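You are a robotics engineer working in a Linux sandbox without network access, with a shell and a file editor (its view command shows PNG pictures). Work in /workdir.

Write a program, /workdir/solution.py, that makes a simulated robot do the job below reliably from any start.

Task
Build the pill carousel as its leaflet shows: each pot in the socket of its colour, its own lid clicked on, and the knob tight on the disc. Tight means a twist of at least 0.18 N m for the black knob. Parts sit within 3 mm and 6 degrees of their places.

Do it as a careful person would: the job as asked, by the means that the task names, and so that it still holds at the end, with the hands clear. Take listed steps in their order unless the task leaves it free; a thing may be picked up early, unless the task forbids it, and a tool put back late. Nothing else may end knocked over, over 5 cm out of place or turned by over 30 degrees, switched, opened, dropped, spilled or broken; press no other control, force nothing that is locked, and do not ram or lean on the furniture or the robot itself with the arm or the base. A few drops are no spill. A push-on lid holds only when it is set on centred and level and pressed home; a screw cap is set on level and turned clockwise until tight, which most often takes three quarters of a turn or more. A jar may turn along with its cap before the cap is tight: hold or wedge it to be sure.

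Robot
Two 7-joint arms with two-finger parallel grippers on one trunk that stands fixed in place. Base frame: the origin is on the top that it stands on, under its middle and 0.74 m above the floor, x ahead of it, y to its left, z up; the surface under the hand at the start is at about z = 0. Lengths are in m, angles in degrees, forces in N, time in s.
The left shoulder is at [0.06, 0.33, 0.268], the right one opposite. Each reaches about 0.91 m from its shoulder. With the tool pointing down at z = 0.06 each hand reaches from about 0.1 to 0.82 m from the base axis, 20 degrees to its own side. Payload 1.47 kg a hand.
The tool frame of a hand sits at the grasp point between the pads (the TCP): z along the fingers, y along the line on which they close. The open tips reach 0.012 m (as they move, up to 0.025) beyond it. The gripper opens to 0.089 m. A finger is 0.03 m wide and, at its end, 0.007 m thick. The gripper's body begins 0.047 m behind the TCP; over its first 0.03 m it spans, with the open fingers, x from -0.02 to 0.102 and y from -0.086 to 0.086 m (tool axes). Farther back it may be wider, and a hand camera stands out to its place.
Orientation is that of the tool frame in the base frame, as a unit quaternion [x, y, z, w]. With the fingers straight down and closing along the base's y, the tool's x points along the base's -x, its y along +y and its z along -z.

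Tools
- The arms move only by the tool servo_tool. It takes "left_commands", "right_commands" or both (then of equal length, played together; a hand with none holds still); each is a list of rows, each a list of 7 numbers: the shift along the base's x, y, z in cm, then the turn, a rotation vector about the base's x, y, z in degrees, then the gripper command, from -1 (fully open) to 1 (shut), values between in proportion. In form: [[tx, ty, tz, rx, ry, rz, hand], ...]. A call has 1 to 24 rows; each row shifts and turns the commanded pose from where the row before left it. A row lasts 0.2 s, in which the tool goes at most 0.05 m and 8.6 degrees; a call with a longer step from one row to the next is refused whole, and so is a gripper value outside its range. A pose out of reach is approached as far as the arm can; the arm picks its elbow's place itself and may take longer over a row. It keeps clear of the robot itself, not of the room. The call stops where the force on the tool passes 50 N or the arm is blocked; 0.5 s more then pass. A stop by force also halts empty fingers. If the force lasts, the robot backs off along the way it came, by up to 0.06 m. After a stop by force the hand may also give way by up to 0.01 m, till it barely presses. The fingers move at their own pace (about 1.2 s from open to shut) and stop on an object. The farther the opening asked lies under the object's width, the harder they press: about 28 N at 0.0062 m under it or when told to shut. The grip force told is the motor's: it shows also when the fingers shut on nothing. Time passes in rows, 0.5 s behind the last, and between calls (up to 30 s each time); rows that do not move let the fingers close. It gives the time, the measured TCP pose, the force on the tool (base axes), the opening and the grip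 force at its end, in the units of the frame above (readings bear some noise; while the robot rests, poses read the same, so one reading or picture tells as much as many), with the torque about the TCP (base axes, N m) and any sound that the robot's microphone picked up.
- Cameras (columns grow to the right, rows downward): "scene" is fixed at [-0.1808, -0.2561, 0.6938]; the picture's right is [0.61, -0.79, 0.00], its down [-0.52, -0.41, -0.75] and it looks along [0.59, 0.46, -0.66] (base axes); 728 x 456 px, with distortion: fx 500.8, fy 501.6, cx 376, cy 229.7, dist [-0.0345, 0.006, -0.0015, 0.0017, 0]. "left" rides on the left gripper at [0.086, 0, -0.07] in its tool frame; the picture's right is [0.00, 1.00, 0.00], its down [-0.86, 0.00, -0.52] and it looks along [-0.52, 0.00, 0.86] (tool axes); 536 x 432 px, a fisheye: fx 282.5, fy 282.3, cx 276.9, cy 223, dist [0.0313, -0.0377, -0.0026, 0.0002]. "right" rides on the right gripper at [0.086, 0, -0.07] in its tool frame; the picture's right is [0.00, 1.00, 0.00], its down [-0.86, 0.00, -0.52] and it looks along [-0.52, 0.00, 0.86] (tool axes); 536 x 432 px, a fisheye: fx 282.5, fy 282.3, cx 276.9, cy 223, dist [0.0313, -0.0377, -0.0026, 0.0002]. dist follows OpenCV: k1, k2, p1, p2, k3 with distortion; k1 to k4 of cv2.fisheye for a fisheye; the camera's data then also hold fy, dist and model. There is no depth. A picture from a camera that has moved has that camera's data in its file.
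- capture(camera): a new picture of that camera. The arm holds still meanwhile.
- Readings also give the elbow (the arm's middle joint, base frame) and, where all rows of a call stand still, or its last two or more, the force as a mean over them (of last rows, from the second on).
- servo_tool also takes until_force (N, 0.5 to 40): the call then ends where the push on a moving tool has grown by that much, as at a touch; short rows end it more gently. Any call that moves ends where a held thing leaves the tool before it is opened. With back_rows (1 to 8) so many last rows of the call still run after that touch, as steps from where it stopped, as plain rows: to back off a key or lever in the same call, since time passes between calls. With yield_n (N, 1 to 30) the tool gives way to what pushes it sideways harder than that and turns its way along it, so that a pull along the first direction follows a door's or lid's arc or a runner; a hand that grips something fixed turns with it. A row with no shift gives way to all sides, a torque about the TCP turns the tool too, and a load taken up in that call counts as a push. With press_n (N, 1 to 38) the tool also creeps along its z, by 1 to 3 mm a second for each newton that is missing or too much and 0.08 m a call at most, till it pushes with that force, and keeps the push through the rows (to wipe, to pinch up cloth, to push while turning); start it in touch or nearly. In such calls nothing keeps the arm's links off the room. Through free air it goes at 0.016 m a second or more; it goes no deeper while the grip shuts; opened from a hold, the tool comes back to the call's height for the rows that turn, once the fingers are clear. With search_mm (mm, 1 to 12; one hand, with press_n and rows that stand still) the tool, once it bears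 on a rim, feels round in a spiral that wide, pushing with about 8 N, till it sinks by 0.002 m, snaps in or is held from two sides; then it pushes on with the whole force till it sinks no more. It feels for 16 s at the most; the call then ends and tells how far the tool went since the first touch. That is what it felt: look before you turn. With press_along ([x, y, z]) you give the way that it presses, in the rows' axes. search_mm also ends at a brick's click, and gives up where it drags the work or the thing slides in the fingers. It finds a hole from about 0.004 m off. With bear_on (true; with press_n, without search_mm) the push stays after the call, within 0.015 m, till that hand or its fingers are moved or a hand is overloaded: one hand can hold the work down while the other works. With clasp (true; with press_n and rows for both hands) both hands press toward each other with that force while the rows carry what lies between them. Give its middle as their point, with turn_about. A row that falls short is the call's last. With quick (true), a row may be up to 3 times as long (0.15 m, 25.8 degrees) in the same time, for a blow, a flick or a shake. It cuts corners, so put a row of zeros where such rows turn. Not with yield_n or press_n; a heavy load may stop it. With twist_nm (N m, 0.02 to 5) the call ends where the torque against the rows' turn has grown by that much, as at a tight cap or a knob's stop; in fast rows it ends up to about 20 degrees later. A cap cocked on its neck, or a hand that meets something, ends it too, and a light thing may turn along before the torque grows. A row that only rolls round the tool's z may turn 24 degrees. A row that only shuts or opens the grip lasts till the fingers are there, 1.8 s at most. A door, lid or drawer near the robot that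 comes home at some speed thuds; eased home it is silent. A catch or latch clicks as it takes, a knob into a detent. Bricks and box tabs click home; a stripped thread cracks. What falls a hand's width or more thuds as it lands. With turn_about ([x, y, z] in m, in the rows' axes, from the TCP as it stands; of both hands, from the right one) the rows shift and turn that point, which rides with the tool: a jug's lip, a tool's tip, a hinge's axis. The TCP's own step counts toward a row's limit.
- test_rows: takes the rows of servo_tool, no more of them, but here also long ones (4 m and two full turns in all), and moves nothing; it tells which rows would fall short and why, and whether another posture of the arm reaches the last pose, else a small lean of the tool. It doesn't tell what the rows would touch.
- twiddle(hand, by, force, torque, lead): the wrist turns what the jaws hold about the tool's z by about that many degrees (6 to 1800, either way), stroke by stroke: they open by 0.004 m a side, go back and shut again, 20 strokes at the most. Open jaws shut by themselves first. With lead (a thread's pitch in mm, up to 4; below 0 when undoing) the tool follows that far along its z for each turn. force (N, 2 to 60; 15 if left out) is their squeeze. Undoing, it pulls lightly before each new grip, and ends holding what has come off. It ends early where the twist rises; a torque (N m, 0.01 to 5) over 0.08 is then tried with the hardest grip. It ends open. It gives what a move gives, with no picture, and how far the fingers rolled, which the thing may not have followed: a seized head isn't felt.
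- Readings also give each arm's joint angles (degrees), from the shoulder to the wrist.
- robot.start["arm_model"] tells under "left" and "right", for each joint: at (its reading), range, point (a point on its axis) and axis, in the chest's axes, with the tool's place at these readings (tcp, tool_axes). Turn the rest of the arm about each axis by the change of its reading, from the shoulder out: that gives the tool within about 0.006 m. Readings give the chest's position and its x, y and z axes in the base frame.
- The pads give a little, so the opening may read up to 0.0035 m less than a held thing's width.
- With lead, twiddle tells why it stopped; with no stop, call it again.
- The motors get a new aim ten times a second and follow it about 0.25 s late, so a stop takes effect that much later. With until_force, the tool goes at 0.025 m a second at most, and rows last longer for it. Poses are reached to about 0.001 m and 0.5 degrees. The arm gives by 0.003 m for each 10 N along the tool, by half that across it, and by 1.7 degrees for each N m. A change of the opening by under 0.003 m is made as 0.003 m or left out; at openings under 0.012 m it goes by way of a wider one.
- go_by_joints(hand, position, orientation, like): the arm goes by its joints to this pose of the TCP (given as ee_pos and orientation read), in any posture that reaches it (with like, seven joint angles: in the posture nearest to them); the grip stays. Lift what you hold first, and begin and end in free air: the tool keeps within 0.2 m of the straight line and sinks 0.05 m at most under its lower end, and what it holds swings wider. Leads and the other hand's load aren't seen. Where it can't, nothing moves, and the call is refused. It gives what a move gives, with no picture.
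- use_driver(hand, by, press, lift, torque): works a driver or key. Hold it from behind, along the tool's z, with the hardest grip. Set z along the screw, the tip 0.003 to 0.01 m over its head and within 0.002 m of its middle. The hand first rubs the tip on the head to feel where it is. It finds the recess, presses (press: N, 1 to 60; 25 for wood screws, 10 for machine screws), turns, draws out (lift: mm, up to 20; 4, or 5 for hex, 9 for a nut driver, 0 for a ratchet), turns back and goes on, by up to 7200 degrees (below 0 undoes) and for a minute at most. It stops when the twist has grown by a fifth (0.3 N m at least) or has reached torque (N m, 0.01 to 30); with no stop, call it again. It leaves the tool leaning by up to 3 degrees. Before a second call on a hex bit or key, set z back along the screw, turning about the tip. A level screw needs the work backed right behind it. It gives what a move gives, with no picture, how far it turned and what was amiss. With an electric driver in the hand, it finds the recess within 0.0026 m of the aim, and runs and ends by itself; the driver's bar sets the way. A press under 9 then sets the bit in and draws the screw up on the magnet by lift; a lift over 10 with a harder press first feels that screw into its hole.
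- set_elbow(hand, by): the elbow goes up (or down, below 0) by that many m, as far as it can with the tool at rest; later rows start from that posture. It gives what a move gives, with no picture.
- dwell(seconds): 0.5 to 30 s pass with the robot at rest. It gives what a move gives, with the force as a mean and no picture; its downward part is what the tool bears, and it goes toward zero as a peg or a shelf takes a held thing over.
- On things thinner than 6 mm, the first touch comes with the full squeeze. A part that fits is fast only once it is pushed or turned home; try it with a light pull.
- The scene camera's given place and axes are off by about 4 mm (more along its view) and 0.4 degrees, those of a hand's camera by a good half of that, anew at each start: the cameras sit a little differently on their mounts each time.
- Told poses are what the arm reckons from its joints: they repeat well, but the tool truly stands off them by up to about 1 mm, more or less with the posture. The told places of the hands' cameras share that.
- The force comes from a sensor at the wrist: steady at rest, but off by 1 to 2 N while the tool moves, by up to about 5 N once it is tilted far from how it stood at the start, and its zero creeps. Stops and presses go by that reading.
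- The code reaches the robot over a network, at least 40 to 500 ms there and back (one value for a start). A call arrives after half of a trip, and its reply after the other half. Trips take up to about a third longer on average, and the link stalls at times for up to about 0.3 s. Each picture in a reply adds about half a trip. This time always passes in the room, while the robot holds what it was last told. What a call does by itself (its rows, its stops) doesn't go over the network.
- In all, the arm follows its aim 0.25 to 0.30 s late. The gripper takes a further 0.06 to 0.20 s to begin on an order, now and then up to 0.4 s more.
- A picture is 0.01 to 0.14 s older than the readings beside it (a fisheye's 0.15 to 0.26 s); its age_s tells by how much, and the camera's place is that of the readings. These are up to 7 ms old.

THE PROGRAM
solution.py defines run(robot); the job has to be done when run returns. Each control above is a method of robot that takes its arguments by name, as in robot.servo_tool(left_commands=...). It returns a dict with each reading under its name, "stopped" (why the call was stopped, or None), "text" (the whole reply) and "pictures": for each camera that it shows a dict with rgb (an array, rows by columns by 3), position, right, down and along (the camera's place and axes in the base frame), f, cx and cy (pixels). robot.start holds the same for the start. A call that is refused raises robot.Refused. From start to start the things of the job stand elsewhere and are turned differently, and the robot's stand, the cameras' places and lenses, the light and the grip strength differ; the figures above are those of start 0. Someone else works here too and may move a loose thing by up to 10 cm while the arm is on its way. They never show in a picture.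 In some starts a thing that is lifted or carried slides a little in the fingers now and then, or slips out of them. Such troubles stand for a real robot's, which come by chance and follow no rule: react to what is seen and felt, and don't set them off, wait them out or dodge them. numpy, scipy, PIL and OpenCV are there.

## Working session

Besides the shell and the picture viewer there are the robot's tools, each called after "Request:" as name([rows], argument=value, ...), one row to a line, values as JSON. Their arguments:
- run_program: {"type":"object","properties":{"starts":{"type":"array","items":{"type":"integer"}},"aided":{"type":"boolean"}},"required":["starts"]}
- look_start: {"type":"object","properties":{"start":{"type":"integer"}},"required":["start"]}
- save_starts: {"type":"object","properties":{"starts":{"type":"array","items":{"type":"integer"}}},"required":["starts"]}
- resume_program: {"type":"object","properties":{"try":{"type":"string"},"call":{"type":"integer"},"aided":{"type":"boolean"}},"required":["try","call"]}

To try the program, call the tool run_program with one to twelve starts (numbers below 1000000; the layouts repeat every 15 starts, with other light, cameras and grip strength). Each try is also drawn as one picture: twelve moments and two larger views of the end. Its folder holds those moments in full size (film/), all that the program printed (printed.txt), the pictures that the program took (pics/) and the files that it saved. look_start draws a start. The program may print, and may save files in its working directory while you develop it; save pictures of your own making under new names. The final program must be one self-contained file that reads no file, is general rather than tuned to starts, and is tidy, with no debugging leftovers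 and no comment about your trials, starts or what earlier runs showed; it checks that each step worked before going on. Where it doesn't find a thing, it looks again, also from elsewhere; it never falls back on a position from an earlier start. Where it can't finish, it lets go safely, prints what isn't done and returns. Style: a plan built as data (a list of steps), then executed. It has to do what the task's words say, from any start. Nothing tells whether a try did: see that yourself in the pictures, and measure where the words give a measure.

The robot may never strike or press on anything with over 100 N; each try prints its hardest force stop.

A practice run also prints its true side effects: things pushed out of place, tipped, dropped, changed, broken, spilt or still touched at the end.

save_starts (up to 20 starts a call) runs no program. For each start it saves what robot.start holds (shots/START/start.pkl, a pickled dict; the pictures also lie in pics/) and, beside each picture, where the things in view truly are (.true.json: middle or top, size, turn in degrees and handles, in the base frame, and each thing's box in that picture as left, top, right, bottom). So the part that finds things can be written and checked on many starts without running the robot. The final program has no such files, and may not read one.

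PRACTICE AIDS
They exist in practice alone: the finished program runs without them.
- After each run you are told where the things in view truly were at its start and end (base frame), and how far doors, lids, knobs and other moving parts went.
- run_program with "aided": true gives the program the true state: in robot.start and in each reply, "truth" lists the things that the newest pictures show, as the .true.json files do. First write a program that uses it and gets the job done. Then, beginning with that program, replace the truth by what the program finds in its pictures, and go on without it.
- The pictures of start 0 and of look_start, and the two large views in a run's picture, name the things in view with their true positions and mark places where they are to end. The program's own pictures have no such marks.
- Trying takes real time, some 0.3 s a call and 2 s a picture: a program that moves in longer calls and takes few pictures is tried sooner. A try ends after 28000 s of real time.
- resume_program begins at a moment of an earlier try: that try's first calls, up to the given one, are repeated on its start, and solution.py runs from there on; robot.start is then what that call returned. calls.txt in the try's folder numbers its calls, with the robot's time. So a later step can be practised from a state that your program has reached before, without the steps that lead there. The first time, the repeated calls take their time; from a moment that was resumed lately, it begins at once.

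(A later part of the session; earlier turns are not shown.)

```bash
cd /workdir; cat src/30_room.py src/40_arm.py
```

```text
# ---------------------------------------------------------------- the work space

class Room:
    """What stands where, and how a hand gets about among it."""

    def __init__(self):
        self.parts = {(kind, colour): Part(kind, colour) for kind, colour in KIT}
        self.fitted = []
        self.base = None
        self.first_views = []
        self.table = None  # outline of the ground on which the parts were first found
        self.reach = np.min([length(ground_grid(CELL)[..., None, :2] - shoulder)
                             for shoulder in SHOULDERS.values()], axis=0)
        self.free = self.reach < 0.1  # of other things
        self.leeway = np.ones(self.free.shape)  # each cell's distance from other things

    def loose(self):
        return [part for part in self.parts.values()
                if part.foot is not None and part not in self.fitted]

    def things(self):
        frame = [self.base.plate, self.base.post, *self.base.rings()] if self.base else []
        return frame + self.fitted + self.loose()

    def place(self, part, base=None):
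        """Where a part's foot belongs."""
        base = base or self.base
        middle = base.socket(part.colour) if part.colour in HUES else base.foot
        return np.r_[middle[:2], REST[part.kind]]

    def over_base(self, place, margin=0.0):
        return length((place - self.base.foot)[:2]) < PLATE_RADIUS + margin

    def seated(self, part):
        return replace(part, foot=self.place(part), lean=np.zeros(3))

    def in_place(self, part):
        return length(part.foot - self.place(part)) < 0.003 and part.tilt < 6.0

    def fit(self, part):
        if part.kind == "closed pot":
            part.kind = "pot"
            self.fitted.append(self.parts["lid", part.colour])
        self.fitted.append(part)
        self.set_base(self.base)

    def remove(self, part):
        part.foot = None
        self.fitted = [other for other in self.fitted if other is not part]

    def loosen(self, pot):
        """Counts a fitted pot as loose again, in one piece with its lid if it has that on."""
        lid = self.parts["lid", pot.colour]
        self.fitted.remove(pot)
        if lid in self.fitted:
            self.remove(lid)
            pot.kind = "closed pot"

    def set_base(self, base):
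        self.base = Base(base.foot * [1, 1, 0], base.turn)
        for part in self.fitted:
            part.foot, part.lean = self.place(part), np.zeros(3)

    def identify(self, views):
        """Looks for the base and the upright parts in these views; tells whether all are there."""
        base = find_base(views)
        if base is None:
            return False
        self.set_base(base)
        self.first_views = views
        for part in self.parts.values():
            part.foot, part.lean = None, np.zeros(3)
            for seen, worth in sightings(views, [replace(part, foot=np.zeros(3))]):
                if worth > 0.2 and self.distances(seen.middle[None] - UP)[0] > 0.008:
                    part.foot = seen.foot
                    break
        ground = np.vstack([thing.points()[:, :2] for thing in self.things()])
        self.table = cv2.convexHull(ground.astype(np.float32))
        return len(self.loose()) == len(self.parts)

    def traces(self, part, views):
        """The places at which views show something of a missing part, the likeliest first."""
        postures = part.resting(np.zeros(3), 60.0) + part.resting(LID_TOP * UP, 180.0)[:1]
        taken = [(x, y, radius + 0.008) for x, y, radius, _ in FIXTURES]
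        if part.colour not in HUES:
            taken += [(*other.middle[:2], 0.02) for other in self.loose()]
        places = []
        for seen, worth in sightings(views, postures, self.things(), 0.3):
            place = seen.middle
            leeway = min(self.distances(place[None] * [1, 1, 0])[1][0], 0.0)
            if (leeway > -0.05 and (place[2] < LID_TOP or self.over_base(place))
                    and all(length(place[:2] - [x, y]) > radius for x, y, radius in taken)):
                places.append((place, worth * np.exp(leeway / 0.02)))
        return [place for place, _ in sorted(places, key=lambda pair: -pair[1])]

    def examine(self, part, views, near):
        """How a part lies close to a place, and what share of its outline shows."""
        known = self.things()
        rough = (rim_posture(views, part, near) if part.kind == "disc"
                 else rough_posture(views, part, near, known))
        ground = np.r_[rough.middle[:2], PLATE_TOP * self.over_base(rough.middle)]
        guesses = [rough, part.posed(near, np.zeros(3)), *part.resting(ground, 22.5)]
        if length((near - self.place(part))[:2]) < 0.05:
            guesses.append(self.seated(part))
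        fits = [exact_posture(views, guess, known) for guess in guesses]
        return max([(seen, share * self.has_room(seen)) for seen, share in fits],
                   key=lambda pair: pair[1])

    def has_room(self, part):
        """Whether a part could lie like this without being deep in the fitted ones."""
        core = 0.4 * part.middle + 0.6 * part.points()
        return all(other.meets(core, core + 1e-4).min() == 1.0
                   for other in self.fitted if other.colour != part.colour)

    def foreign(self, seen):
        """Whether what looks like a part lies among other things and was there from the first."""
        spots = [(view, view.project(seen.middle[None])) for view in self.first_views]
        return self.distances(seen.middle[None])[1] < -0.008 and all(
            sample(view.tint(seen.colour), spot) > 0.1 for view, spot in spots
            if sample(view.clear, spot))

    def chart(self, views, heights=TALLEST):
        """Adds to the map of the other things.  Unseen space counts as taken where it stands
        on the table or closely overhangs what does."""
        for view in views:
            self.free = self.free | seen_through(view, self.things(), heights)
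        standing = np.logical_and.accumulate(~self.free, axis=2)
        bulky = ndimage.binary_opening(standing, np.ones((5, 5, 1)))
        full = ~self.free & (standing | ndimage.binary_dilation(bulky, np.ones((9, 9, 1))))
        full = np.dstack([full] + [bulky[..., -1:] & (self.reach > ELBOW_ROOM)] * 12)
        self.leeway = CELL * np.where(full, 0.5 - ndimage.distance_transform_edt(full),
                                      ndimage.distance_transform_edt(~full) - 0.5)

    def posts(self, beside=None):
        """The known things, but for those at one spot, as upright posts: x, y, radius, top."""
        posts = [*FIXTURES]
        for part in self.things():
            outline, middle = part.points(), part.middle[:2]
            radius, top = length(outline[:, :2] - middle).max(), outline[:, 2].max()
            if beside is not None and length(middle - beside[:2]) < 0.008:
                continue
            if part.kind == "post":
                posts += [(*middle, radius, LID_TOP), (*middle, 0.006, STUD_TOP)]
            else:
                posts += [(*middle, radius, top + part.shape.hub)]
        return np.array(posts, np.float32)

    def distances(self, points, beside=None):
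        """How far points are from the known things, and from whatever else may stand there."""
        x, y, z = np.moveaxis(points, -1, 0).astype(np.float32)
        known = np.full(x.shape, 0.1, np.float32)
        for post_x, post_y, radius, top in self.posts(beside):
            low = z < top + 0.04
            wide = np.hypot(x[low] - post_x, y[low] - post_y) - radius
            known[low] = np.minimum(known[low], np.maximum(wide, z[low] - top))
        cells = np.array([y - CORNER[1], x - CORNER[0], z]) / CELL
        return known, ndimage.map_coordinates(self.leeway, cells, order=1, mode="nearest")

    def gaps(self, poses, opening, hold=None, beside=None):
        """The same two distances for a hand and its load, at each of these poses."""
        return [gap.min(-1) for gap in self.distances(hand_points(poses, opening, hold), beside)]

    def relief(self, margin, leeway):
        """A function that gives the height of the ground under points, with things widened."""
        fine = CELL / 3
        levels = ((self.leeway < leeway) * np.arange(self.leeway.shape[2])).max(2) * CELL
        levels[self.leeway[..., -1] < leeway] = 1.0
        heights = np.kron(levels, np.ones((3, 3)))[1:, 1:].astype(np.float32)
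        for x, y, radius, top in sorted(self.posts().tolist(), key=lambda post: post[3]):
            middle, size = (([x, y] - CORNER) / fine).round().astype(int), (radius + margin) / fine
            post = cv2.circle(np.zeros_like(heights), middle, round(size), top, -1)
            heights = np.maximum(heights, post)
        return lambda points: sample(heights, (points[..., :2] - CORNER) / fine, cv2.INTER_NEAREST)

    def route(self, arm, goal, hold=None):
        """A clear way round the shoulder to a pose: short, and with a load also low and, where
        that costs little, not over other things."""
        start, end = arm.to_polar(arm.pose), arm.to_polar(goal)
        shares = np.linspace(0.0, 1.0, 25)
        busy = min(max(abs(end - start)[[0, 3, 4]]) / 30.0, 1.0)
        bow = np.minimum(np.minimum(shares, 1.0 - shares) * 4.0, 1.0)
        ways = []
        for bulge, timing in itertools.product((0.0, 0.04, -0.04, 0.09, -0.09, 0.15, -0.15),
                                               ((0.0, 1.0), (0.2, 0.8), (0.1, 0.5), (0.5, 0.9))):
            way = start + shares[:, None] * (end - start)
            way[:, 3:] = start[3:] + (end - start)[3:] * np.interp(shares, timing, [0, 1])[:, None]
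            excess = 1.0 - EASY_LEAN / np.maximum(outward_lean(*way[:, 3:].T), EASY_LEAN)
            way[:, 4] *= 1.0 - excess * bow * busy
            least = NEAR + 0.03 + 0.27 * np.sin(np.radians(outward_lean(*way[:, 3:].T)))
            radius = np.clip(way[:, 1] + bulge, least, FAR)
            way[:, 1] += (radius - way[:, 1]) * bow * busy
            ways.append([arm.polar(*mark) for mark in way])
        ways = np.array(ways)

        opening = max(arm.read("gripper_width"), arm.opening)
        known, other = (gap.min() for gap in self.gaps(ways[0, ::24], opening, hold))
        ground = self.relief(np.clip(known - 0.004, -0.005, 0.012), min(other - 0.008, 0.016))
        points = hand_points(ways, opening, hold)
        heights = ground(points)
        too_high = heights > 0.3
        blocked = (too_high & (points[..., 2] < heights)).any(-1)
        need = ways[..., 2] + (heights * ~too_high + 0.011 - points[..., 2]).max(-1)
        need[:, ::24] = np.maximum(need[:, ::24], ways[:, ::24, 2])
        strides = length(np.diff(ways * [1, 1, 0, 0.002, 0.002], axis=1))
        along = np.cumsum(np.insert(strides, 0, 0.0, axis=1), axis=1)
        fall = np.maximum(abs(along[:, None] - along[..., None]) - 0.025, 0.0)
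        floor = min(start[2], end[2]) if hold else ways[..., 2]
        ways[..., 2] = np.maximum((need[:, None] - fall).max(-1), floor)
        ways[..., 2] = np.minimum(ways[..., 2], max(start[2], end[2], 0.33))

        ways = np.insert(ways, [0, 25], [arm.pose, goal], axis=1)
        change = np.diff(ways, axis=1)
        rows = np.maximum(length(change[..., :3]) / 0.04, length(change[..., 3:]) / 8.0)
        risk = np.ones(ways.shape[:2])
        if hold:
            among_pots = length(ways[..., :2] - self.base.foot[:2]) < SOCKET_CIRCLE - 0.008
            risk += 15.0 * ways[..., 2] + 5.0 * (ground(ways) > 0.0) + 10.0 * among_pots
        costs = (rows * risk[:, 1:]).sum(1) + 100.0 * (blocked | (need > 0.335)).sum(1)
        way = ways[costs.argmin()]
        # Pauses, so that the corners above the two ends are not cut.
        first = [way[1]] * 2 if way[1, 2] > start[2] + 0.004 else []
        last = [way[-2]] * 2 if way[-2, 2] > end[2] + 0.004 else []
        return [*first, *way[2:-2], *last, goal]

    def base_room(self, middle):
        """How much room the base would have round it, standing there."""
        rim = Part("plate", "white", middle).points()
        return min([self.distances(rim)[1].min() + 0.008] + [
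            length(part.middle[:2] - middle[:2]) - part.shape.radius - PLATE_RADIUS
            for part in self.loose()])

    def free_spots(self, part, near, arm):
        """Places on the table, in easy reach of the left hand, to set a part down."""
        spots = ground_grid(0.02).reshape(-1, 3)
        reach = length(spots[:, :2] - SHOULDERS["left"])
        spots = spots[(reach > NEAR + 0.04) & (reach < 0.55) & (length(spots) > 0.17)
                      & (length(spots[:, :2] - arm.shoulder) < FAR - 0.04)]
        spots = spots[[cv2.pointPolygonTest(self.table, spot[:2].tolist(), True) > 0.02
                       for spot in spots]]
        known, other = self.distances(spots)
        room = np.minimum(known, other) - part.shape.radius
        worth = (np.minimum(room, 0.05) + 0.1 * np.minimum(other, 0.2)
                 + 0.2 * np.minimum(length(spots[:, :2] - SHOULDERS["left"]), 0.32)
                 - 0.04 * length(spots[:, :2] - near[:2]))
        return [spots[i] for i in np.argsort(-worth)[:12:3] if room[i] > 0.008]


# ---------------------------------------------------------------- moving an arm

def grip_command(opening):
    return float(np.clip(1.0 - 2.0 * opening / OPEN, -1.0, 1.0))


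class Arm:
    """One arm: keeps the pose it was last told, moves it, and notes what it hears."""

    def __init__(self, robot, name, readings):
        self.robot, self.name, self.readings = robot, name, readings
        self.shoulder, self.side = SHOULDERS[name], np.sign(SHOULDERS[name][1])
        self.opening = OPEN
        self.sounds = []
        self.mount = np.zeros(6)  # correction of its camera's told place
        self.aim = self.measured()

    def read(self, what):
        return self.readings[f"{self.name}_{what}"]

    def measured(self):
        return np.array(self.read("ee_pos")), Rotation.from_quat(self.read("orientation"))

    @property
    def height(self):
        return self.read("ee_pos")[2]

    @property
    def gripping(self):
        return self.read("finger_force") > 8.0

    @property
    def pose(self):
        """The told pose, with the heading counted as the wrist is wound."""
        place, turn = self.aim
        x_axis, y_axis, z_axis = turn.as_matrix().T
        wrist = self.read("joint angles")[6] * self.side
        wound = bearing(place[:2] - self.shoulder) + wrist
        heading = wound + wrap(bearing(y_axis) + 90.0 - wound)
        return np.r_[place, heading, np.degrees(np.arctan2(x_axis[2], -z_axis[2]))]

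    def polar(self, swing, radius, z, wrist, pitch=0.0):
        return np.r_[self.shoulder + radius * compass(swing), z, swing + wrist, pitch]

    def to_polar(self, pose):
        swing = self.swing_at(pose)
        return np.array([swing, self.radius_at(pose), pose[2], pose[3] - swing, pose[4]])

    def swing_at(self, place):
        return bearing(place[:2] - self.shoulder)

    def radius_at(self, place):
        return float(length(place[:2] - self.shoulder))

    def rows(self, poses):
        (place, turn), grip, rows = self.aim, grip_command(self.opening), []
        for pose in poses:
            after = attitude(pose)
            rows.append([*((pose[:3] - place) * 100.0).tolist(),
                         *(after * turn.inv()).as_rotvec(degrees=True).tolist(), grip])
            place, turn = pose[:3], after
        return rows

    def paced(self, path, step, turn=7.8):
        """Poses along a path from the present pose, one for each row."""
        path = np.vstack([self.pose, *path])
        change = np.diff(path, axis=0)
        cost = np.maximum(length(change[:, :3]) / step, length(change[:, 3:]) / turn)
        cost = np.r_[0.0, np.cumsum(np.where(cost < 1e-9, 1.5, cost))]  # a repeat is a pause
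        marks = np.linspace(0.0, cost[-1], int(np.ceil(cost[-1])) + 1)[1:]
        if cost[-1] > 0.5:
            marks = np.r_[marks[:-1], cost[-1] - 0.25 * marks[0], cost[-1]]
        return np.column_stack([np.interp(marks, cost, column) for column in path.T])

    def reaches(self, path):
        poses = self.paced(path, 0.02, 10.0)
        if len(poses) > 24:
            keep = np.linspace(0, len(poses) - 6, 20).round().astype(int)[1:]
            poses = np.vstack([poses[keep], poses[-5:]])
        try:
            reply = self.robot.test_rows(**{f"{self.name}_commands": self.rows(poses)})
        except self.robot.Refused:
            return False
        return "fall short" not in reply["text"]

    def call(self, tool, **arguments):
        reply = getattr(self.robot, tool)(**arguments)
        self.readings.update(reply)
        self.sounds += [line for line in reply["text"].splitlines() if line.startswith("heard")]
        return reply

    def heard(self, sound):
        return any(sound in line for line in self.sounds)

    def servo(self, poses, **options):
        """Runs through poses; tells whether the call ended early in a way that is no trouble."""
        for first in range(0, len(poses), 24):
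            batch, empty = poses[first:first + 24], not self.gripping
            reply = self.call("servo_tool", **{f"{self.name}_commands": self.rows(batch)},
                              **options)
            self.aim = batch[-1][:3].copy(), attitude(batch[-1])
            why = "out of reach" if "out of reach" in reply["text"] else reply["stopped"]
            if why:
                if "asked" in why or "search_mm" in options or (empty and "left the tool" in why):
                    return True
                self.trim()
                raise Trouble(why)
        return False

    def follow(self, path, step=0.04):
        """Moves through free air and comes to rest at the path's end."""
        goal = path[-1]
        for _ in range(3):
            self.servo([*self.paced(path, step), goal])
            place, turn = self.measured()
            if (length(place - goal[:3]) < 0.0025
                    and (turn * attitude(goal).inv()).magnitude() < np.radians(1.2)):
                return
            self.aim, path, step = (place, turn), [goal], 0.01
            if length(self.read("contact_force")) > 10.0:
                break
        raise Trouble(f"the {self.name} arm did not arrive")

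    def feel(self, start, goal, force=4.0, step=0.003):
        """Goes along a line that begins close by and stops at a touch; tells if there was one."""
        self.trim()
        touched = self.servo(self.paced([start, goal], step), until_force=force)
        if touched:
            way = unit(goal[:3] - start[:3])
            self.aim = start[:3] + way * ((self.measured()[0] - start[:3]) @ way), self.aim[1]
        return touched

    def look(self):
        picture = self.call("capture", camera=self.name)["pictures"][self.name]
        return View(picture, self.mount, self.measured(), self.read("gripper_width"))

    def trim(self):
        """Counts further moves from where the tool is, so that its lag is made up."""
        self.aim = self.measured()

    def press(self, force, path=None, rows=3, **options):
        """Pushes down with a force, standing still or along a path."""
        poses = [self.pose] * rows if path is None else self.paced(path, 0.005)
        stopped = self.servo(poses, press_n=force, **options)
        give = 0.0003 * max(self.read("contact_force")[2], 0.0)
        self.aim[0][2] = self.height - give
        return stopped

    def grip(self, opening):
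        self.opening = opening
        row = [0.0] * 6 + [grip_command(opening)]
        if self.call("servo_tool", **{f"{self.name}_commands": [row]})["stopped"]:
            self.trim()

    def holds(self, width):
        return self.gripping and abs(self.read("gripper_width") - width) < 0.004

    def shut_on(self, width):
        """Shuts the fingers; tells whether they meet a thing that wide."""
        self.grip(width - 0.008)
        return self.holds(width)

    def twist(self, width, torque):
        """Grips a thing, winds it clockwise up to a torque and lets go; gives the torque felt."""
        slack, felt = self.read("ft_torque")[2], 0.0
        for _ in range(40 * self.shut_on(width)):
            self.servo([self.pose - [0.0, 0.0, 0.0, 0.3, 0.0]])
            felt = self.read("ft_torque")[2] - slack
            if felt >= torque:
                break
        self.grip(width + 0.012)
        self.trim()
        return felt

    def unwind(self, pose):
        """Goes by its joints to a pose, into the posture that has the elbow on top."""
        swing, _, _, wrist, _ = (self.to_polar(pose) * self.side).tolist()
        with contextlib.suppress(self.robot.Refused):
            self.call("go_by_joints", hand=self.name, position=pose[:3].tolist(),
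                      orientation=attitude(pose).as_quat().tolist(),
                      like=[-0.6 * swing, -12.0, -0.4 * swing, 135.0, 0.0, 57.0, wrist])
        self.trim()
```

```bash
cd /workdir; sed -n 1,380p src/50_skills.py
```

```text
# ---------------------------------------------------------------- getting about and looking

# Poses from which the table is looked over, as swing, radius, z, wrist and pitch.
FIRST_LOOKS = [(88, 0.30, 0.27, 90, 15), (58, 0.32, 0.27, 90, 15), (28, 0.32, 0.27, 90, 15),
               (-2, 0.32, 0.27, 90, 15), (-32, 0.34, 0.27, 90, 15), (-62, 0.36, 0.27, 90, 15),
               (-60, 0.42, 0.27, 20, 15), (-50, 0.38, 0.27, -50, 10)]
SECOND_LOOKS = [(-65, 0.33, 0.25, -60, 20), (-35, 0.34, 0.28, 0, 22), (0, 0.3, 0.25, -40, 5),
                (35, 0.34, 0.28, 0, 22), (70, 0.28, 0.25, -30, 10), (120, 0.26, 0.25, 30, 10)]
PARKED = {"left": (85, 0.38, 0.33), "right": (-15, 0.29, 0.33)}


class Scout:
    """Takes a hand about the work space, one arm at a time, and finds things with its camera."""

    def __init__(self, robot):
        readings = dict(robot.start)
        self.left, self.right = Arm(robot, "left", readings), Arm(robot, "right", readings)
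        self.arm = self.right
        self.room = Room()
        self.hold = None
        self.tried = []  # poses from which the present piece of work has been tried
        self.gauged = []  # places round which the heights of other things have been measured

    def use(self, arm):
        """Gives the work space to this arm."""
        if arm is not self.arm:
            self.park()
            self.arm = arm

    def park(self):
        wrist = np.clip(self.arm.to_polar(self.arm.pose)[3], -140.0, 140.0)
        if not self.travel(self.arm.polar(*PARKED[self.arm.name], wrist)):
            raise Trouble(f"the {self.arm.name} arm does not get out of the way")

    def lift(self, by):
        self.arm.follow([backed(self.arm.pose, by)], 0.02)

    def travel(self, goal):
        return self.approach([(0.0, [goal])]) is not None

    def go(self, route):
        """Follows a route; where it leads close by other things, slowly and feeling for them."""
        arm = self.arm
        poses = arm.paced(route, 0.01)
        tight = np.flatnonzero(self.room.gaps(poses, arm.opening, self.hold)[1] < 0.003)
        if len(tight):
            arm.follow([arm.pose, *poses[:tight[0]]])
            if arm.servo(arm.paced(poses[tight[0]:tight[-1] + 1], 0.003, 2.0), until_force=7.0):
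                arm.trim()
                reached = length(poses[:, :3] - arm.pose[:3]).argmin()
                arm.follow([poses[max(reached - 3, 0)]], 0.01)
                raise Trouble("something is in the hand's way")
            route = poses[tight[-1]:]
        arm.follow(route)

    def rank(self, arm, options, opening, beside=None, costs=0.0, wanted_wrist=None):
        """Orders ways of doing a piece of work, each a list of poses, by ease and by room."""
        options, tried = np.array(options), np.reshape(self.tried, (-1, 5))
        known, other = (gap.min(1) for gap in self.room.gaps(options, opening, beside=beside))
        wanted_wrist = arm.to_polar(arm.pose)[3] if wanted_wrist is None else wanted_wrist
        ranked = []
        for poses, gap, leeway, cost in zip(options, known, other, np.zeros(len(options)) + costs):
            _, radius, _, wrist, pitch = arm.to_polar(poses[-1])
            folded = min(arm.radius_at(backed(pose, 0.27)) for pose in poses)
            novelty = length((tried - poses[-1]) / [0.03, 0.03, 0.03, 45.0, 20.0])
            if (gap > 0.0005 and leeway > -0.05 and folded > 0.165
                    and radius < FAR + 0.003 * abs(pitch)):
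                cost += (6.0 * max(1.0 - gap / 0.018, 0.0) ** 2
                         + 14.0 * max(1.0 - leeway / 0.022, 0.0) ** 2
                         + 130.0 * max(NEAR + 0.02 - folded, 0.0)
                         + 3.0 * np.exp(-novelty ** 2).sum() + abs(pitch) / 30.0
                         + max(outward_lean(wrist, pitch) - EASY_LEAN, 0.0) / 6.0
                         + abs(wrist - wanted_wrist) / 150.0 + (wrist / 250.0) ** 2)
                ranked.append((cost, poses))
        return sorted(ranked, key=lambda option: option[0])

    def ease_arm(self):
        """Takes the hand over open ground, and the arm there into its usual posture.  With the
        upper arm upright, as in these poses, that hardly moves the hand."""
        arm = self.arm
        wrist = np.clip(arm.to_polar(arm.pose)[3], -120.0, 120.0)
        poses = np.array([arm.polar(swing, 0.44, 0.15, wrist) for swing in range(-45, 91, 15)])
        costs = (0.02 * length(poses[:, :3] - arm.pose[:3])
                 + 0.1 * length(poses[:, :2] - WORK_MIDDLE)
                 - np.minimum(np.minimum(*self.room.gaps(poses, OPEN)), 0.07))
        pose = self.go_first([(costs[i], [poses[i]]) for i in costs.argsort()[:4]])
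        if pose is None:
            arm.unwind(arm.polar(arm.swing_at(arm.pose), 0.3, 0.33, wrist))
        else:
            arm.unwind(arm.polar(arm.swing_at(pose), 0.4, 0.17, wrist))

    def go_first(self, ranked):
        """Goes to the first pose of the best way that the arm can follow; gives its last."""
        for _, poses in ranked[:30]:
            route = self.room.route(self.arm, poses[0], self.hold)
            if self.arm.reaches([*route, *poses[1:]]):
                self.tried.append(poses[-1])
                self.go(route)
                return poses[-1]
        return None

    def approach(self, ranked):
        """The same; where the arm is wound up or finds no way, after easing its posture."""
        wound = abs(self.arm.read("joint angles")[2]) > (110.0 if self.hold else 75.0)
        pose = None if wound else self.go_first(ranked)
        if pose is None and ranked:
            self.ease_arm()
            pose = self.go_first(ranked)
        return pose

    def tour(self, looks):
        self.use(self.left)
        for look in looks:
            if self.travel(self.arm.polar(*look)):
                yield self.arm.look()

    def look_at(self, place, height, wrists=WRISTS[4:-4], short_of=0.02):
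        """A picture of a place and its surroundings from above."""
        self.use(self.left)
        arm, options, costs = self.arm, [], []
        for wrist, nearer, higher in itertools.product(wrists, (0.0, 0.06, 0.12), (0.0, 0.05, 0.1)):
            spot = place[:2] - short_of * compass(arm.swing_at(place) + wrist)
            radius = np.clip(arm.radius_at(spot) - nearer, NEAR + 0.03, FAR - 0.1)
            z = min(height + higher, 0.32)
            options.append([arm.polar(arm.swing_at(spot), radius, z, wrist, 100.0 * (z - 0.14))])
            costs.append(420.0 * (nearer ** 2 + higher ** 2))
        ranked = self.rank(arm, options, arm.opening, costs=costs)
        if not self.room.over_base(place, 0.03):
            ranked = [way for way in ranked if self.room.gaps(way[1], arm.opening)[1] > -0.02]
        if self.approach(ranked) is None:
            raise NoView("there is no pose to look from")
        if not self.hold and arm.opening < OPEN:
            arm.grip(OPEN)
        return arm.look()

    def look_round(self, place):
        """Close pictures of a place from three sides, or from two where room is short."""
        side, views = np.copysign(100.0, self.left.to_polar(self.left.pose)[3]), []
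        for wrist in (side, 0.0, -side):
            with contextlib.suppress(NoView):
                views.append(self.look_at(place, 0.14, WRISTS[abs(WRISTS - wrist) < 22]))
        if len(views) < 2:
            raise NoView("there are too few poses to look from")
        return views

    def look_at_ends(self, part):
        """Slanting pictures of the two ends of a part that lies on its side."""
        for sign in (1.0, -1.0):
            wrist = bearing(sign * part.axes[:, 2]) - self.left.swing_at(part.middle)
            wrists = WRISTS[abs(wrap(WRISTS - wrist)) < 32]
            with contextlib.suppress(NoView):
                yield self.look_at(part.middle, 0.14, wrists, -0.075)

    def gauge(self, place):
        """Measures how high the other things round a place are; tells whether that was new."""
        if any(length(place - other) < 0.06 for other in self.gauged):
            return False
        self.gauged.append(place)
        views = [self.look_at(place, 0.27, WRISTS[8:-8], 0.08)]
        pose = self.arm.pose
        for turn in (180.0, 90.0):
            self.arm.follow([shifted(pose, np.r_[0.033 * compass(pose[3] + turn), 0.0])])
            views.append(self.arm.look())
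        self.room.chart(views[:1], skyline(views))
        return True

    def survey(self):
        """Finds the base and the parts, and with the base the true seat of the camera."""
        room = self.room
        views = list(self.tour(FIRST_LOOKS))
        if not room.identify(views):
            views += self.tour(SECOND_LOOKS)
            room.identify(views)
        if room.base is None:
            raise Trouble("the base is nowhere to be seen")
        room.chart(views)
        self.gauge(room.base.foot)
        close = self.look_round(room.base.foot)
        base = find_base(close) or room.base
        change, share = fit(close, lambda c: base.moved(c).features(),
                            [0.005, 0.005, 0.0, 0.05] + [0.0025] * 3 + [0.005] * 3,
                            [base.post], (9, 6, 4, 2.5, 2), np.zeros(6))
        room.set_base(base.moved(change))
        if share < 0.8:
            raise Trouble("the pictures of the base do not agree")
        self.left.mount = change[4:]

    def search(self, part, near):
        """Finds a part that is not where or how it was thought to be: round a place, then
        all over the table."""
        room, views, studied = self.room, [], []
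        room.remove(part)
        with contextlib.suppress(NoView):
            views.append(self.look_at(near, 0.22))
        for looks, count in (([], 2), (FIRST_LOOKS, 4), (SECOND_LOOKS, 8)):
            views += self.tour(looks)
            for place in [*room.traces(part, views)[:count], np.r_[near[:2], 0.02]]:
                if all(length(place[:2] - other[:2]) > 0.025 for other in studied):
                    studied.append(place)
                    with contextlib.suppress(NoView):
                        if self.study(part, place):
                            return
        raise Trouble(f"the {part} is nowhere to be seen")

    def study(self, part, place):
        """Looks closely for a part at a place, however it lies; tells whether it is there."""
        room, views = self.room, self.look_round(place)
        if room.over_base(place, 0.03):
            self.measure_base(views)
        seen, share = room.examine(part, views, place)
        enough = 0.5 if part.kind == "disc" else 0.6  # in a glare it is as grey as the table
        if share < enough or (part.colour in HUES and room.foreign(seen)):
            return False
        if seen.lying:
            seen = right_way_round(list(self.look_at_ends(seen)) or views, seen, room.things())
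        part.foot, part.lean = seen.foot, seen.lean
        if abs(seen.axes[2, 2]) > 0.97 and seen.middle[2] < part.shape.height / 2 + 0.003:
            part.lean = lean_to(np.sign(seen.axes[2, 2]) * UP)
            part.foot = np.r_[seen.middle[:2], part.shape.height * (seen.tilt > 90.0)]
        if room.in_place(seen):
            room.fit(part)
        return True

    def measure(self, part, view):
        """By how much a part stands off where it was thought to; None if it is not there."""
        others = [other for other in self.room.things() if other is not part]
        others += [self.hold.at(self.arm.measured())] if self.hold else []
        change, share = fit([view], lambda c: [part.moved(c)], [0.005, 0.005, 0.0007, 0, 0, 0],
                            others, (12, 7, 4, 2.5, 2))
        enough = 0.6 if part.kind == "pot" else 0.45  # glare may hide the edge of a flat top
        return change[:3] * [1, 1, 0] if share > enough else None

    def measure_base(self, views):
        """Corrects the base's place by its outlines; tells whether it was found."""
        room = self.room
        before, held = room.base, [self.hold.at(self.arm.measured())] if self.hold else []
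        for afresh in (False, True):
            base = (find_base(views) or before) if afresh else before
            room.set_base(base)
            change, share = fit(views, lambda c: base.moved(c).features(),
                                [0.004, 0.004, 0.001, 0.04],
                                [base.post, *room.fitted, *room.loose(), *held], (9, 5, 3, 2))
            if share > 0.65:
                room.set_base(base.moved(change))
                return True
        room.set_base(before)
        return False

    def look_at_base(self):
        for height, wrists in ((0.15, WRISTS[4:-4]), (0.24, WRISTS[4:9]), (0.24, WRISTS[-9:-4])):
            if self.measure_base([self.look_at(self.room.base.foot, height, wrists)]):
                return
        raise Trouble("the base is not to be seen")

    def measure_hold(self, view):
        """Corrects how the held part lies in the fingers by its outline; tells if that showed."""
        if not self.arm.holds(self.hold.width):
            raise Trouble(f"the {self.hold.part} has left the fingers")
        tool, fits = self.arm.measured(), []
        axes = np.kron(np.eye(2), tool[1].as_matrix())
        for slide, tip in itertools.product((0.0, 0.005, 0.01), (0.0, -0.25, 0.25)):
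            guess = self.hold.at(tool).moved(axes @ [0.0, 0.0, slide, 0.0, tip, 0.0])
            change, share = fit([view], lambda c: [guess.moved(axes @ c)],
                                [0.002, 0.002, 0.002, 0.0, 0.06, 0.0], (), (10, 6, 3, 2, 2))
            fits.append((share, guess.moved(axes @ change)))
            if share > 0.8:
                break
        share, seen = max(fits, key=lambda pair: pair[0])
        if share < 0.55:
            return False
        if seen.tilt < 3.0:
            level = replace(seen, lean=np.zeros(3))
            change, _ = fit([view], lambda c: [level.moved(c)], [0.002] * 3 + [0] * 3, (), (3, 2))
            seen = level.moved(change)
        foot, axis = tool[1].inv().apply([seen.foot - tool[0], seen.axes[:, 2]])
        self.hold = Hold(self.hold.part, foot, axis)
        return True


# ---------------------------------------------------------------- taking and leaving things

class Handler(Scout):
    """Picks parts up, however they lie, and sets them down."""

    def grips(self, part, later_wrist):
        """The ways to grip a loose part, as arm, opening and ranked poses; the best first."""
        widths, choices = [part.shape.grip_width] + [part.shape.height] * part.lying, []
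        for arm, (grade, play), width in itertools.product(
                (self.left, self.right), enumerate((0.022, 0.01, 0.006)), widths):
            toll = 7.0 * (arm is self.right) + 4.0 * grade
            if any(ranked[0][0] < toll + 2.0 for _, _, ranked in choices):
                continue
            options, costs = [], []
            for pose in grasp_poses(part, arm.swing_at(part.foot), grade):
                hold = Hold.taking(part, pose)
                if hold.width == width and span(part, pose) < width + play - 0.004:
                    options.append([backed(pose, 0.055), backed(pose, 0.025), raised(pose), pose])
                    costs.append(toll + 100.0 * abs(hold.foot[0]) if hold.square
                                 else toll + 3.0 + hold.awkwardness(PITCHES).min())
            if options:
                ranked = self.rank(arm, options, width + play, part.middle, costs, later_wrist)
                choices += [(arm, width + play, ranked)] * bool(ranked)
        return sorted(choices, key=lambda choice: choice[2][0][0])

    def reach_for(self, part, later_wrist):
        """Brings an open hand over a loose part; gives the pose in which to grip it."""
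        swing = self.left.swing_at(part.foot)
        above = np.array([np.r_[part.middle + 0.02 * UP, swing + wrist, 0.0] for wrist in WRISTS])
        if np.mean(self.room.gaps(above, OPEN)[1] < 0.015) > 0.7:
            self.gauge(part.middle)
        for arm, opening, ranked in self.grips(part, later_wrist):
            self.use(arm)
            arm.opening = opening
            pose = self.approach(ranked)
            if pose is not None:
                return pose
        raise NoGrip(f"no hand gets at the {part}")

    def pick(self, part, later_wrist):
        """Takes a loose part up."""
        for _ in range(3):
            pose = self.reach_for(part, later_wrist)
            shift = self.measure(part, self.arm.look())
            if shift is not None:
                part.foot, pose = part.foot + shift, shifted(pose, shift)
                if not self.arm.reaches([backed(pose, 0.05), backed(pose, -0.002), raised(pose)]):
                    continue
                if self.grasp(part, pose):
                    self.room.remove(part)
                    return self.arm.follow([raised(pose)], 0.02)
            self.search(part, part.middle)
        raise NoGrip(f"the {part} could not be gripped")

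    def grasp(self, part, pose):
        """Goes down round a part and shuts the fingers; tells whether they hold it."""
        arm, hold, opening = self.arm, Hold.taking(part, pose), self.arm.opening
        start = backed(pose, length(arm.pose[:3] - pose[:3]))
        if not arm.feel(backed(start, -0.005), pose, 6.0, 0.004):
            if arm.shut_on(hold.width):
                self.hold = hold
                return True
            arm.grip(opening)
        arm.follow([start], 0.02)
        return False

    def release(self, rise):
        width, self.hold = self.hold.width, None
        self.arm.grip(width + 0.01)
        self.lift(rise)

    def lower(self, goal, above):
        """Feels the held part down to a pose; gives how far above that it came to rest."""
        arm = self.arm
        arm.follow([raised(goal, arm.pose[2] - goal[2])] * 2
                   + [raised(goal, above + 0.003)], 0.02)
        arm.feel(raised(goal, above), raised(goal, -0.005))
        if not arm.holds(self.hold.width):
            raise Trouble(f"the {self.hold.part} has left the fingers")
        return arm.height - goal[2]

    def set_down(self, doubtful=False):
        """Puts the held part on a free spot in easy reach: upright if the wrist can turn it
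        that far, else on its side.  Where it is in doubt how the part lies, it looks."""
        arm, hold, part, slack = self.arm, self.hold, self.hold.part, 0.01
        pitches = sorted({min(PITCHES[abs(PITCHES) <= most], key=hold.awkwardness)
                          for most in (20.0, 45.0, 60.0)})
        costs = np.tile(hold.awkwardness(np.array(pitches)), len(WRISTS))
        for spot in self.room.free_spots(part, arm.pose, arm):
            goals = [hold.landing(spot, arm.swing_at(spot) + wrist, pitch)
                     for wrist in WRISTS for pitch in pitches]
            options = [[raised(goal, 0.05), backed(goal, 0.055), goal] for goal in goals]
            goal = self.approach(self.rank(arm, options, hold.width + 0.01, costs=costs))
            if goal is None:
                continue
            if self.lower(goal, 0.042) < slack:
                part.foot, part.lean = spot, np.zeros(3)
                self.release(0.055)
                if doubtful or hold.tilt(goal[4]) > 10.0:
```

```bash
cd /workdir; sed -n 380,673p src/50_skills.py; cat src/60_plan.py
```

```text
                if doubtful or hold.tilt(goal[4]) > 10.0:
                    self.search(part, spot)
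                return
            arm.follow([raised(goal, 0.06)], 0.02)
            slack, doubtful = 0.035, True  # a second early touch is due to the part, not the spot
        raise Trouble(f"there is no place to set the {part} down")

    def take(self, part, later_wrist):
        """Gets a part into the left hand, upright between fingers that point straight down."""
        for _ in range(5):
            self.pick(part, later_wrist)
            if self.arm is self.left and self.hold.square:
                return
            self.set_down()
        raise Trouble(f"the {part} could not be taken from above")

    def recover(self):
        """After trouble: gets the hand clear and empty, and finds what has fallen from it."""
        arm, hold = self.arm, self.hold
        arm.trim()
        push = np.array(arm.read("contact_force"))
        if length(push) > 10.0:
            arm.follow([shifted(arm.pose, 0.015 * unit(push))], 0.01)
        if not (hold and arm.shut_on(hold.width)):
            self.hold = None
            arm.grip(min(max(arm.read("gripper_width"), hold.width if hold else 0.0) + 0.008, OPEN))
        if hand_points(arm.pose, arm.opening, self.hold)[:, 2].min() < STUD_TOP:
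            ways_out = (backed(arm.pose, 0.03), raised(arm.pose, 0.03), arm.pose)
            arm.follow([next((way for way in ways_out if arm.reaches([way])), arm.pose)], 0.02)
        if self.hold:
            self.set_down(doubtful=True)
        elif hold:
            self.search(hold.part, arm.pose[:3])

    def let_go(self):
        """Puts whatever is still in the fingers down on what lies beneath it."""
        arm = self.arm
        arm.trim()
        if arm.gripping:
            arm.feel(arm.pose, raised(arm.pose, -arm.height))
            arm.grip(min(arm.read("gripper_width") + 0.01, OPEN))
            self.hold = None
            self.lift(0.05)


# ---------------------------------------------------------------- building

# How far the hand stands off a part's place so that the camera sees both it and the part.
STAND_OFF = {"pot": 0.003, "closed pot": 0.012, "lid": 0.027, "disc": 0.1, "knob": 0.085}
PRESSING_GAP = 0.015  # between fingertips that press or feel


class Builder(Handler):
    """What the robot can do to the kit.  Each skill checks its result or raises Trouble."""

    def __init__(self, robot):
        super().__init__(robot)
        self.base_shift, self.base_turn = np.zeros(3), 0.0  # how far the robot has moved it

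    def move_base(self, shift, turn):
        """Takes the base by its post and shifts and turns it, just off the table."""
        arm, room = self.left, self.room
        self.look_at_base()
        arm.opening = 0.034
        before, post = room.base, room.base.post
        grips = [grasp_pose(post, arm.swing_at(post.foot) + wrist - turn / 2, pitch)
                 for wrist in WRISTS[abs(WRISTS) <= 135.0 - abs(turn) / 2] for pitch in (0.0, -8.0)]
        change = np.r_[shift, turn, 0.0]
        sweeps = np.linspace(grips, grips + change, 7)
        costs = abs(sweeps[0, :, 4]) - 500.0 * np.minimum(room.gaps(sweeps, 0.022)[1].min(0), 0.02)
        ranked = self.rank(arm, [[backed(pose, 0.06), pose] for pose in grips], arm.opening,
                           post.foot, costs, -turn / 2)
        pose = self.approach([(cost, [over, pose, pose + change, pose])
                              for cost, (over, pose) in ranked])
        if pose is None or not self.grasp(post, pose):
            raise Trouble("the base could not be taken by its post")
        self.hold, up = None, raised(pose, 0.007)
        try:
            arm.servo(arm.paced([up, up, up + change, up + change, pose + change], 0.01))
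        finally:
            arm.grip(0.034)
            self.lift(0.06)
            room.set_base(before.moved(np.r_[shift, np.radians(turn)]))
            self.look_at_base()
            self.base_shift += room.base.foot - before.foot
            self.base_turn += wrap(room.base.turn - before.turn)

    def bring_in_reach(self, part):
        """Where the base stands close to the left shoulder, eases it out a little and turns
        a part's place away from the shoulder."""
        arm, room = self.left, self.room
        for _ in range(4):
            if arm.radius_at(room.place(part)) >= NEAR - 0.005:
                return
            middle, swing = room.base.foot, arm.swing_at(room.base.foot)
            shifts = [np.r_[size * compass(swing + angle), 0.0] - self.base_shift
                      for size in (0.015, 0.03, 0.044) for angle in range(-60, 61, 15)]
            shifts = [shift for shift in shifts if room.base_room(middle + shift) > 0.008]
            shift = max([np.zeros(3), *shifts], key=lambda s: min(arm.radius_at(middle + s), 0.275)
                        - 0.1 * length(s))
            turn = 0.0
            if arm.radius_at(room.place(part) + shift) < NEAR and length(shift) < 0.01:
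                waiting = [room.base.direction(other.colour) for other in room.parts.values()
                           if other.kind == part.kind and other not in room.fitted
                           and other.colour in HUES and arm.radius_at(room.place(other)) < NEAR]
                if not waiting:
                    return
                turn = min(np.arange(-175.0, 176.0, 5.0), key=lambda t: abs(t) + 10.0 * max(
                    abs(wrap(np.array(waiting) + t - swing)).max() - 100.0, 0.0))
            self.move_base(shift, turn)

    def turn_base_back(self):
        for _ in range(6):
            if abs(wrap(self.base_turn)) < 8.0:
                return
            self.move_base(np.zeros(3), -wrap(self.base_turn))
        raise Trouble("the base does not turn back")

    def ways_in(self, hold):
        """Ways to bring a held part to its place, best first: poses to look, to go in, to rest."""
        kind, place = hold.part.kind, self.room.place(hold.part)
        rise = ENTRY[kind] - place[2] + 0.021
        goals = [hold.pose(place, self.left.swing_at(place) + wrist) for wrist in WRISTS]
        options = [[shifted(goal, np.r_[-STAND_OFF[kind] * compass(goal[3]), rise]),
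                    raised(goal, rise), goal] for goal in goals]
        return self.rank(self.left, options, hold.width + 0.01, place)

    def aim(self, part):
        """Carries the held part to its place and measures both; gives the pose that seats it."""
        arm, room = self.arm, self.room
        for _ in range(4):
            place = room.place(part)
            goal = self.approach(self.ways_in(self.hold))
            if goal is None:
                raise Trouble(f"the place of the {part} is out of reach")
            view = arm.look()
            if not self.measure_hold(view):
                continue
            if not self.hold.square:
                raise Trouble(f"the {part} has slid in the fingers")
            if not self.measure_base([view]):
                self.look_at_base()
            elif length(room.place(part) - place) < 0.008:
                pot = room.parts.get(("pot", part.colour))
                shift = self.measure(pot, view) if part.kind == "lid" else np.zeros(3)
                if shift is not None and length(shift) < 0.003:
                    return self.hold.pose(room.place(part) + shift, goal[3])
        raise Trouble(f"the place of the {part} could not be measured")

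    def clear_base(self):
        """Takes what has fallen on the base off it; pots that hem it in stand aside meanwhile."""
        room, aside = self.room, []
        for part in room.loose():
            while room.over_base(part.middle):
                try:
                    self.pick(part, None)
                except NoGrip:
                    pots = [pot for pot in room.fitted if pot.kind == "pot"]
                    if not pots or part.colour not in HUES or len(aside) > 3:
                        raise
                    aside.append(min(pots, key=lambda pot: length(pot.middle - part.middle)))
                    room.loosen(aside[-1])
                    self.pick(aside[-1], None)
                self.set_down()
        for pot in aside:
            self.seat(pot)

    def seat(self, part):
        """Brings a part from the table to its place and lets go of it there."""
        arm, room = self.left, self.room
        if part.foot is None:
            self.search(part, room.base.foot)
        if part in room.fitted:
            return
        self.clear_base()
        self.bring_in_reach(part)
        seated = room.seated(part)
        ways_in = self.ways_in(Hold.taking(seated, grasp_pose(seated, 0.0, 0.0)))
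        self.take(part, arm.to_polar(ways_in[0][1][-1])[3] if ways_in else None)
        depth = ENTRY[part.kind] - REST[part.kind]
        for _ in range(3):
            goal = self.aim(part)
            high = self.lower(goal, depth + 0.003)
            if 0.5 * min(depth, 0.008) < high < depth + 0.003:
                arm.press(8.0, search_mm=3)
                arm.trim()
                arm.feel(arm.pose, np.r_[arm.pose[:2], goal[2] - 0.005, goal[3:]])
                high = arm.height - goal[2]
            if -0.0045 < high <= 0.5 * min(depth, 0.008) and arm.holds(self.hold.width):
                found = self.hold.at(arm.measured()).foot - room.place(part)
                room.set_base(room.base.moved(np.r_[found, 0.0]))
                room.fit(part)
                return self.release(part.shape.height - part.shape.tip_height + 0.025)
            arm.follow([np.r_[arm.pose[:2], goal[2] + depth + 0.02, goal[3:]]], 0.02)
        raise Trouble(f"the {part} does not go into its place")

    def come_over(self, part, opening, wanted_wrist=None):
        """Brings the empty hand over a fitted part; gives the pose in which to grip it."""
        self.use(self.left)
        arm, swing = self.arm, self.arm.swing_at(part.foot)
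        if length(arm.pose[:2] - part.foot[:2]) > 0.012:
            self.look_at_base()
        arm.opening = opening
        poses = [grasp_pose(part, swing + wrist, 0.0) for wrist in WRISTS]
        options = [[backed(pose, part.shape.height + 0.012), pose] for pose in poses]
        pose = self.approach(self.rank(arm, options, opening, part.foot, 0.0, wanted_wrist))
        if pose is None:
            raise Trouble(f"the {part} is out of reach")
        return pose

    def touch_top(self, part):
        """Sets the fingertips on a fitted part; gives the height at which they meet it."""
        self.tried.clear()
        heading, reach = self.come_over(part, PRESSING_GAP)[3], finger_reach(PRESSING_GAP)
        top = np.r_[part.foot + (part.shape.height + reach) * UP, heading, 0.0]
        self.arm.grip(PRESSING_GAP)
        self.arm.feel(raised(top, 0.008), raised(top, -0.014))
        return self.arm.height - reach

    def fit_lid(self, lid):
        """Sets a lid on its pot and presses it, with the fingertips, till it clicks."""
        arm = self.left
        arm.sounds.clear()
        self.seat(lid)
        if abs(self.touch_top(lid) - LID_TOP) > 0.003:
            self.lift(0.04)
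            self.search(lid, lid.foot)
            raise Trouble(f"the {lid} does not sit on its pot")
        for force in (22.0, 30.0, 38.0):
            arm.press(force)
            if arm.heard("snap"):
                break
        self.lift(0.025)
        if not arm.heard("snap") and not self.lifts_pot(lid):
            raise Trouble(f"the {lid} did not click")

    def lifts_pot(self, lid):
        """Raises a lid, sees whether its pot comes along, and sets it back."""
        pose = self.come_over(lid, lid.shape.grip_width + 0.012)
        if not self.grasp(lid, pose):
            return False
        self.room.remove(lid)
        self.lift(0.032)
        shift = self.measure(self.room.parts["pot", lid.colour], self.arm.look())
        if self.lower(pose, 0.02) > 0.004:
            self.arm.press(8.0, search_mm=3)
        self.room.fit(lid)
        self.release(0.035)
        return shift is None or length(shift) > 0.003

    def screw_on(self, knob):
        """Starts the knob's thread under a light push, runs it down and twists it tight."""
        arm, width = self.left, knob.shape.grip_width
        pose = raised(self.come_over(knob, width + 0.014, 135.0), 0.002)
        swing = arm.swing_at(pose)
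        if not self.grasp(knob, pose):
            self.search(knob, knob.foot)
            raise Trouble("the knob is not on the stud")
        self.hold = None
        arm.press(5.0, [np.r_[pose[:3], swing - abs(pose[3] - swing), 0.0]], twist_nm=TIGHT)
        arm.grip(width + 0.012)
        arm.trim()
        arm.follow([np.r_[pose[:2], arm.height, swing + 60.0, 0.0]])
        for _ in range(4):
            reply = arm.call("twiddle", hand=arm.name, by=1080, force=25, torque=TIGHT,
                             lead=THREAD_PITCH_MM)
            arm.trim()
            if reply["stopped"]:
                break
        twist = arm.twist(width, TIGHT)
        self.lift(0.03)
        foot = self.touch_top(knob) - knob.shape.height
        self.lift(0.04)
        if foot > KNOB_HOME + 0.0025 or twist < TIGHT:
            raise Trouble(f"the knob stands {1000 * (foot - KNOB_HOME):.0f} mm over the disc "
                          f"and took a twist of {twist:.2f} N m")

    def inspect(self, kind):
        """Looks whether the fitted parts of a kind sit in their places; finds those that do not."""
        room = self.room
        views = self.look_round(room.base.foot)
        if not self.measure_base(views):
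            self.look_at_base()
            raise Trouble("the base is not where it was")
        for part in [part for part in room.fitted if part.kind == kind]:
            change, share = fit(views, lambda c: [part.moved(c)], [0.002] * 3 + [0.04, 0.04, 0.0],
                                [other for other in room.things() if other is not part], (4, 3, 2))
            if share < 0.6 or not room.in_place(part.moved(change)):
                if kind == "lid":  # it has clicked on, so its pot has moved with it
                    part = room.parts["pot", part.colour]
                    room.loosen(part)
                self.search(part, part.foot)
                if part not in room.fitted:
                    raise Trouble(f"the {part} is not in its place")


# ---------------------------------------------------------------- the plan

MOST_FAILURES = 8


@dataclass
class Step:
    """A piece of the job.  Steps of one stage may be taken in any order."""
    stage: int
    words: str
    skill: object
    arguments: tuple = ()
    done: bool = False
    failures: int = 0

    @property
    def part(self):
        return next((thing for thing in self.arguments if isinstance(thing, Part)), None)


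def make_plan(builder):
    parts = builder.room.parts
    pots, lids = ([parts[kind, colour] for colour in COLOURS] for kind in ("pot", "lid"))
    disc, knob = parts["disc", "grey"], parts["knob", "black"]
    return [
        Step(0, "find the base and the parts", builder.survey),
        *[Step(1, f"put the {pot} in its socket", builder.seat, (pot,)) for pot in pots],
        Step(2, "see that the pots are in place", builder.inspect, ("pot",)),
        *[Step(3, f"click the {lid} on", builder.fit_lid, (lid,)) for lid in lids],
        Step(4, "see that the lids are in place", builder.inspect, ("lid",)),
        Step(5, "turn the base as it stood", builder.turn_base_back),
        Step(6, "put the disc on the post", builder.seat, (disc,)),
        Step(7, "see that the disc is in place", builder.inspect, ("disc",)),
        Step(8, "set the knob on the stud", builder.seat, (knob,)),
        Step(9, "screw the knob tight", builder.screw_on, (knob,)),
    ]


def urgency(builder, step):
    """Orders steps: by stage, then those first whose place and part are in easy reach."""
    given_up = step.failures >= MOST_FAILURES
    if step.part is None or step.part.foot is None or builder.room.base is None:
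        return step.stage, given_up, step.failures // 2, True, 0.0
    reach = builder.left.radius_at
    return (step.stage, given_up, step.failures // 2, reach(builder.room.place(step.part)) < NEAR,
            -step.failures - min(reach(step.part.foot), NEAR + 0.05))


def attempt(words, skill, *arguments):
    """Uses a skill; tells whether it went well, and prints why not."""
    try:
        skill(*arguments)
    except Exception as trouble:  # whatever the cause, the hand has to be brought to safety
        print(f"Setback while trying to {words}: {trouble}")
        return False
    return True


def execute(builder, plan):
    """Works through the plan till all is done or a step has failed too often."""
    while not all(step.done for step in plan):
        step = min((step for step in plan if not step.done), key=lambda s: urgency(builder, s))
        if step.failures >= MOST_FAILURES:
            return
        step.done = attempt(step.words, step.skill, *step.arguments)
        if step.done:
            builder.tried.clear()
        else:
            step.failures += 1
            if not any(attempt("recover", builder.recover) for _ in range(4)):
                return
        for other in plan:
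            other.done &= other.part is None or other.part in builder.room.fitted


def run(robot):
    builder = Builder(robot)
    plan = make_plan(builder)
    execute(builder, plan)
    attempt("let go", builder.let_go)
    attempt("draw the hand back", builder.park)
    undone = [step.words for step in plan if not step.done]
    print("Not done: " + "; ".join(undone) if undone else "The carousel is built.")
```

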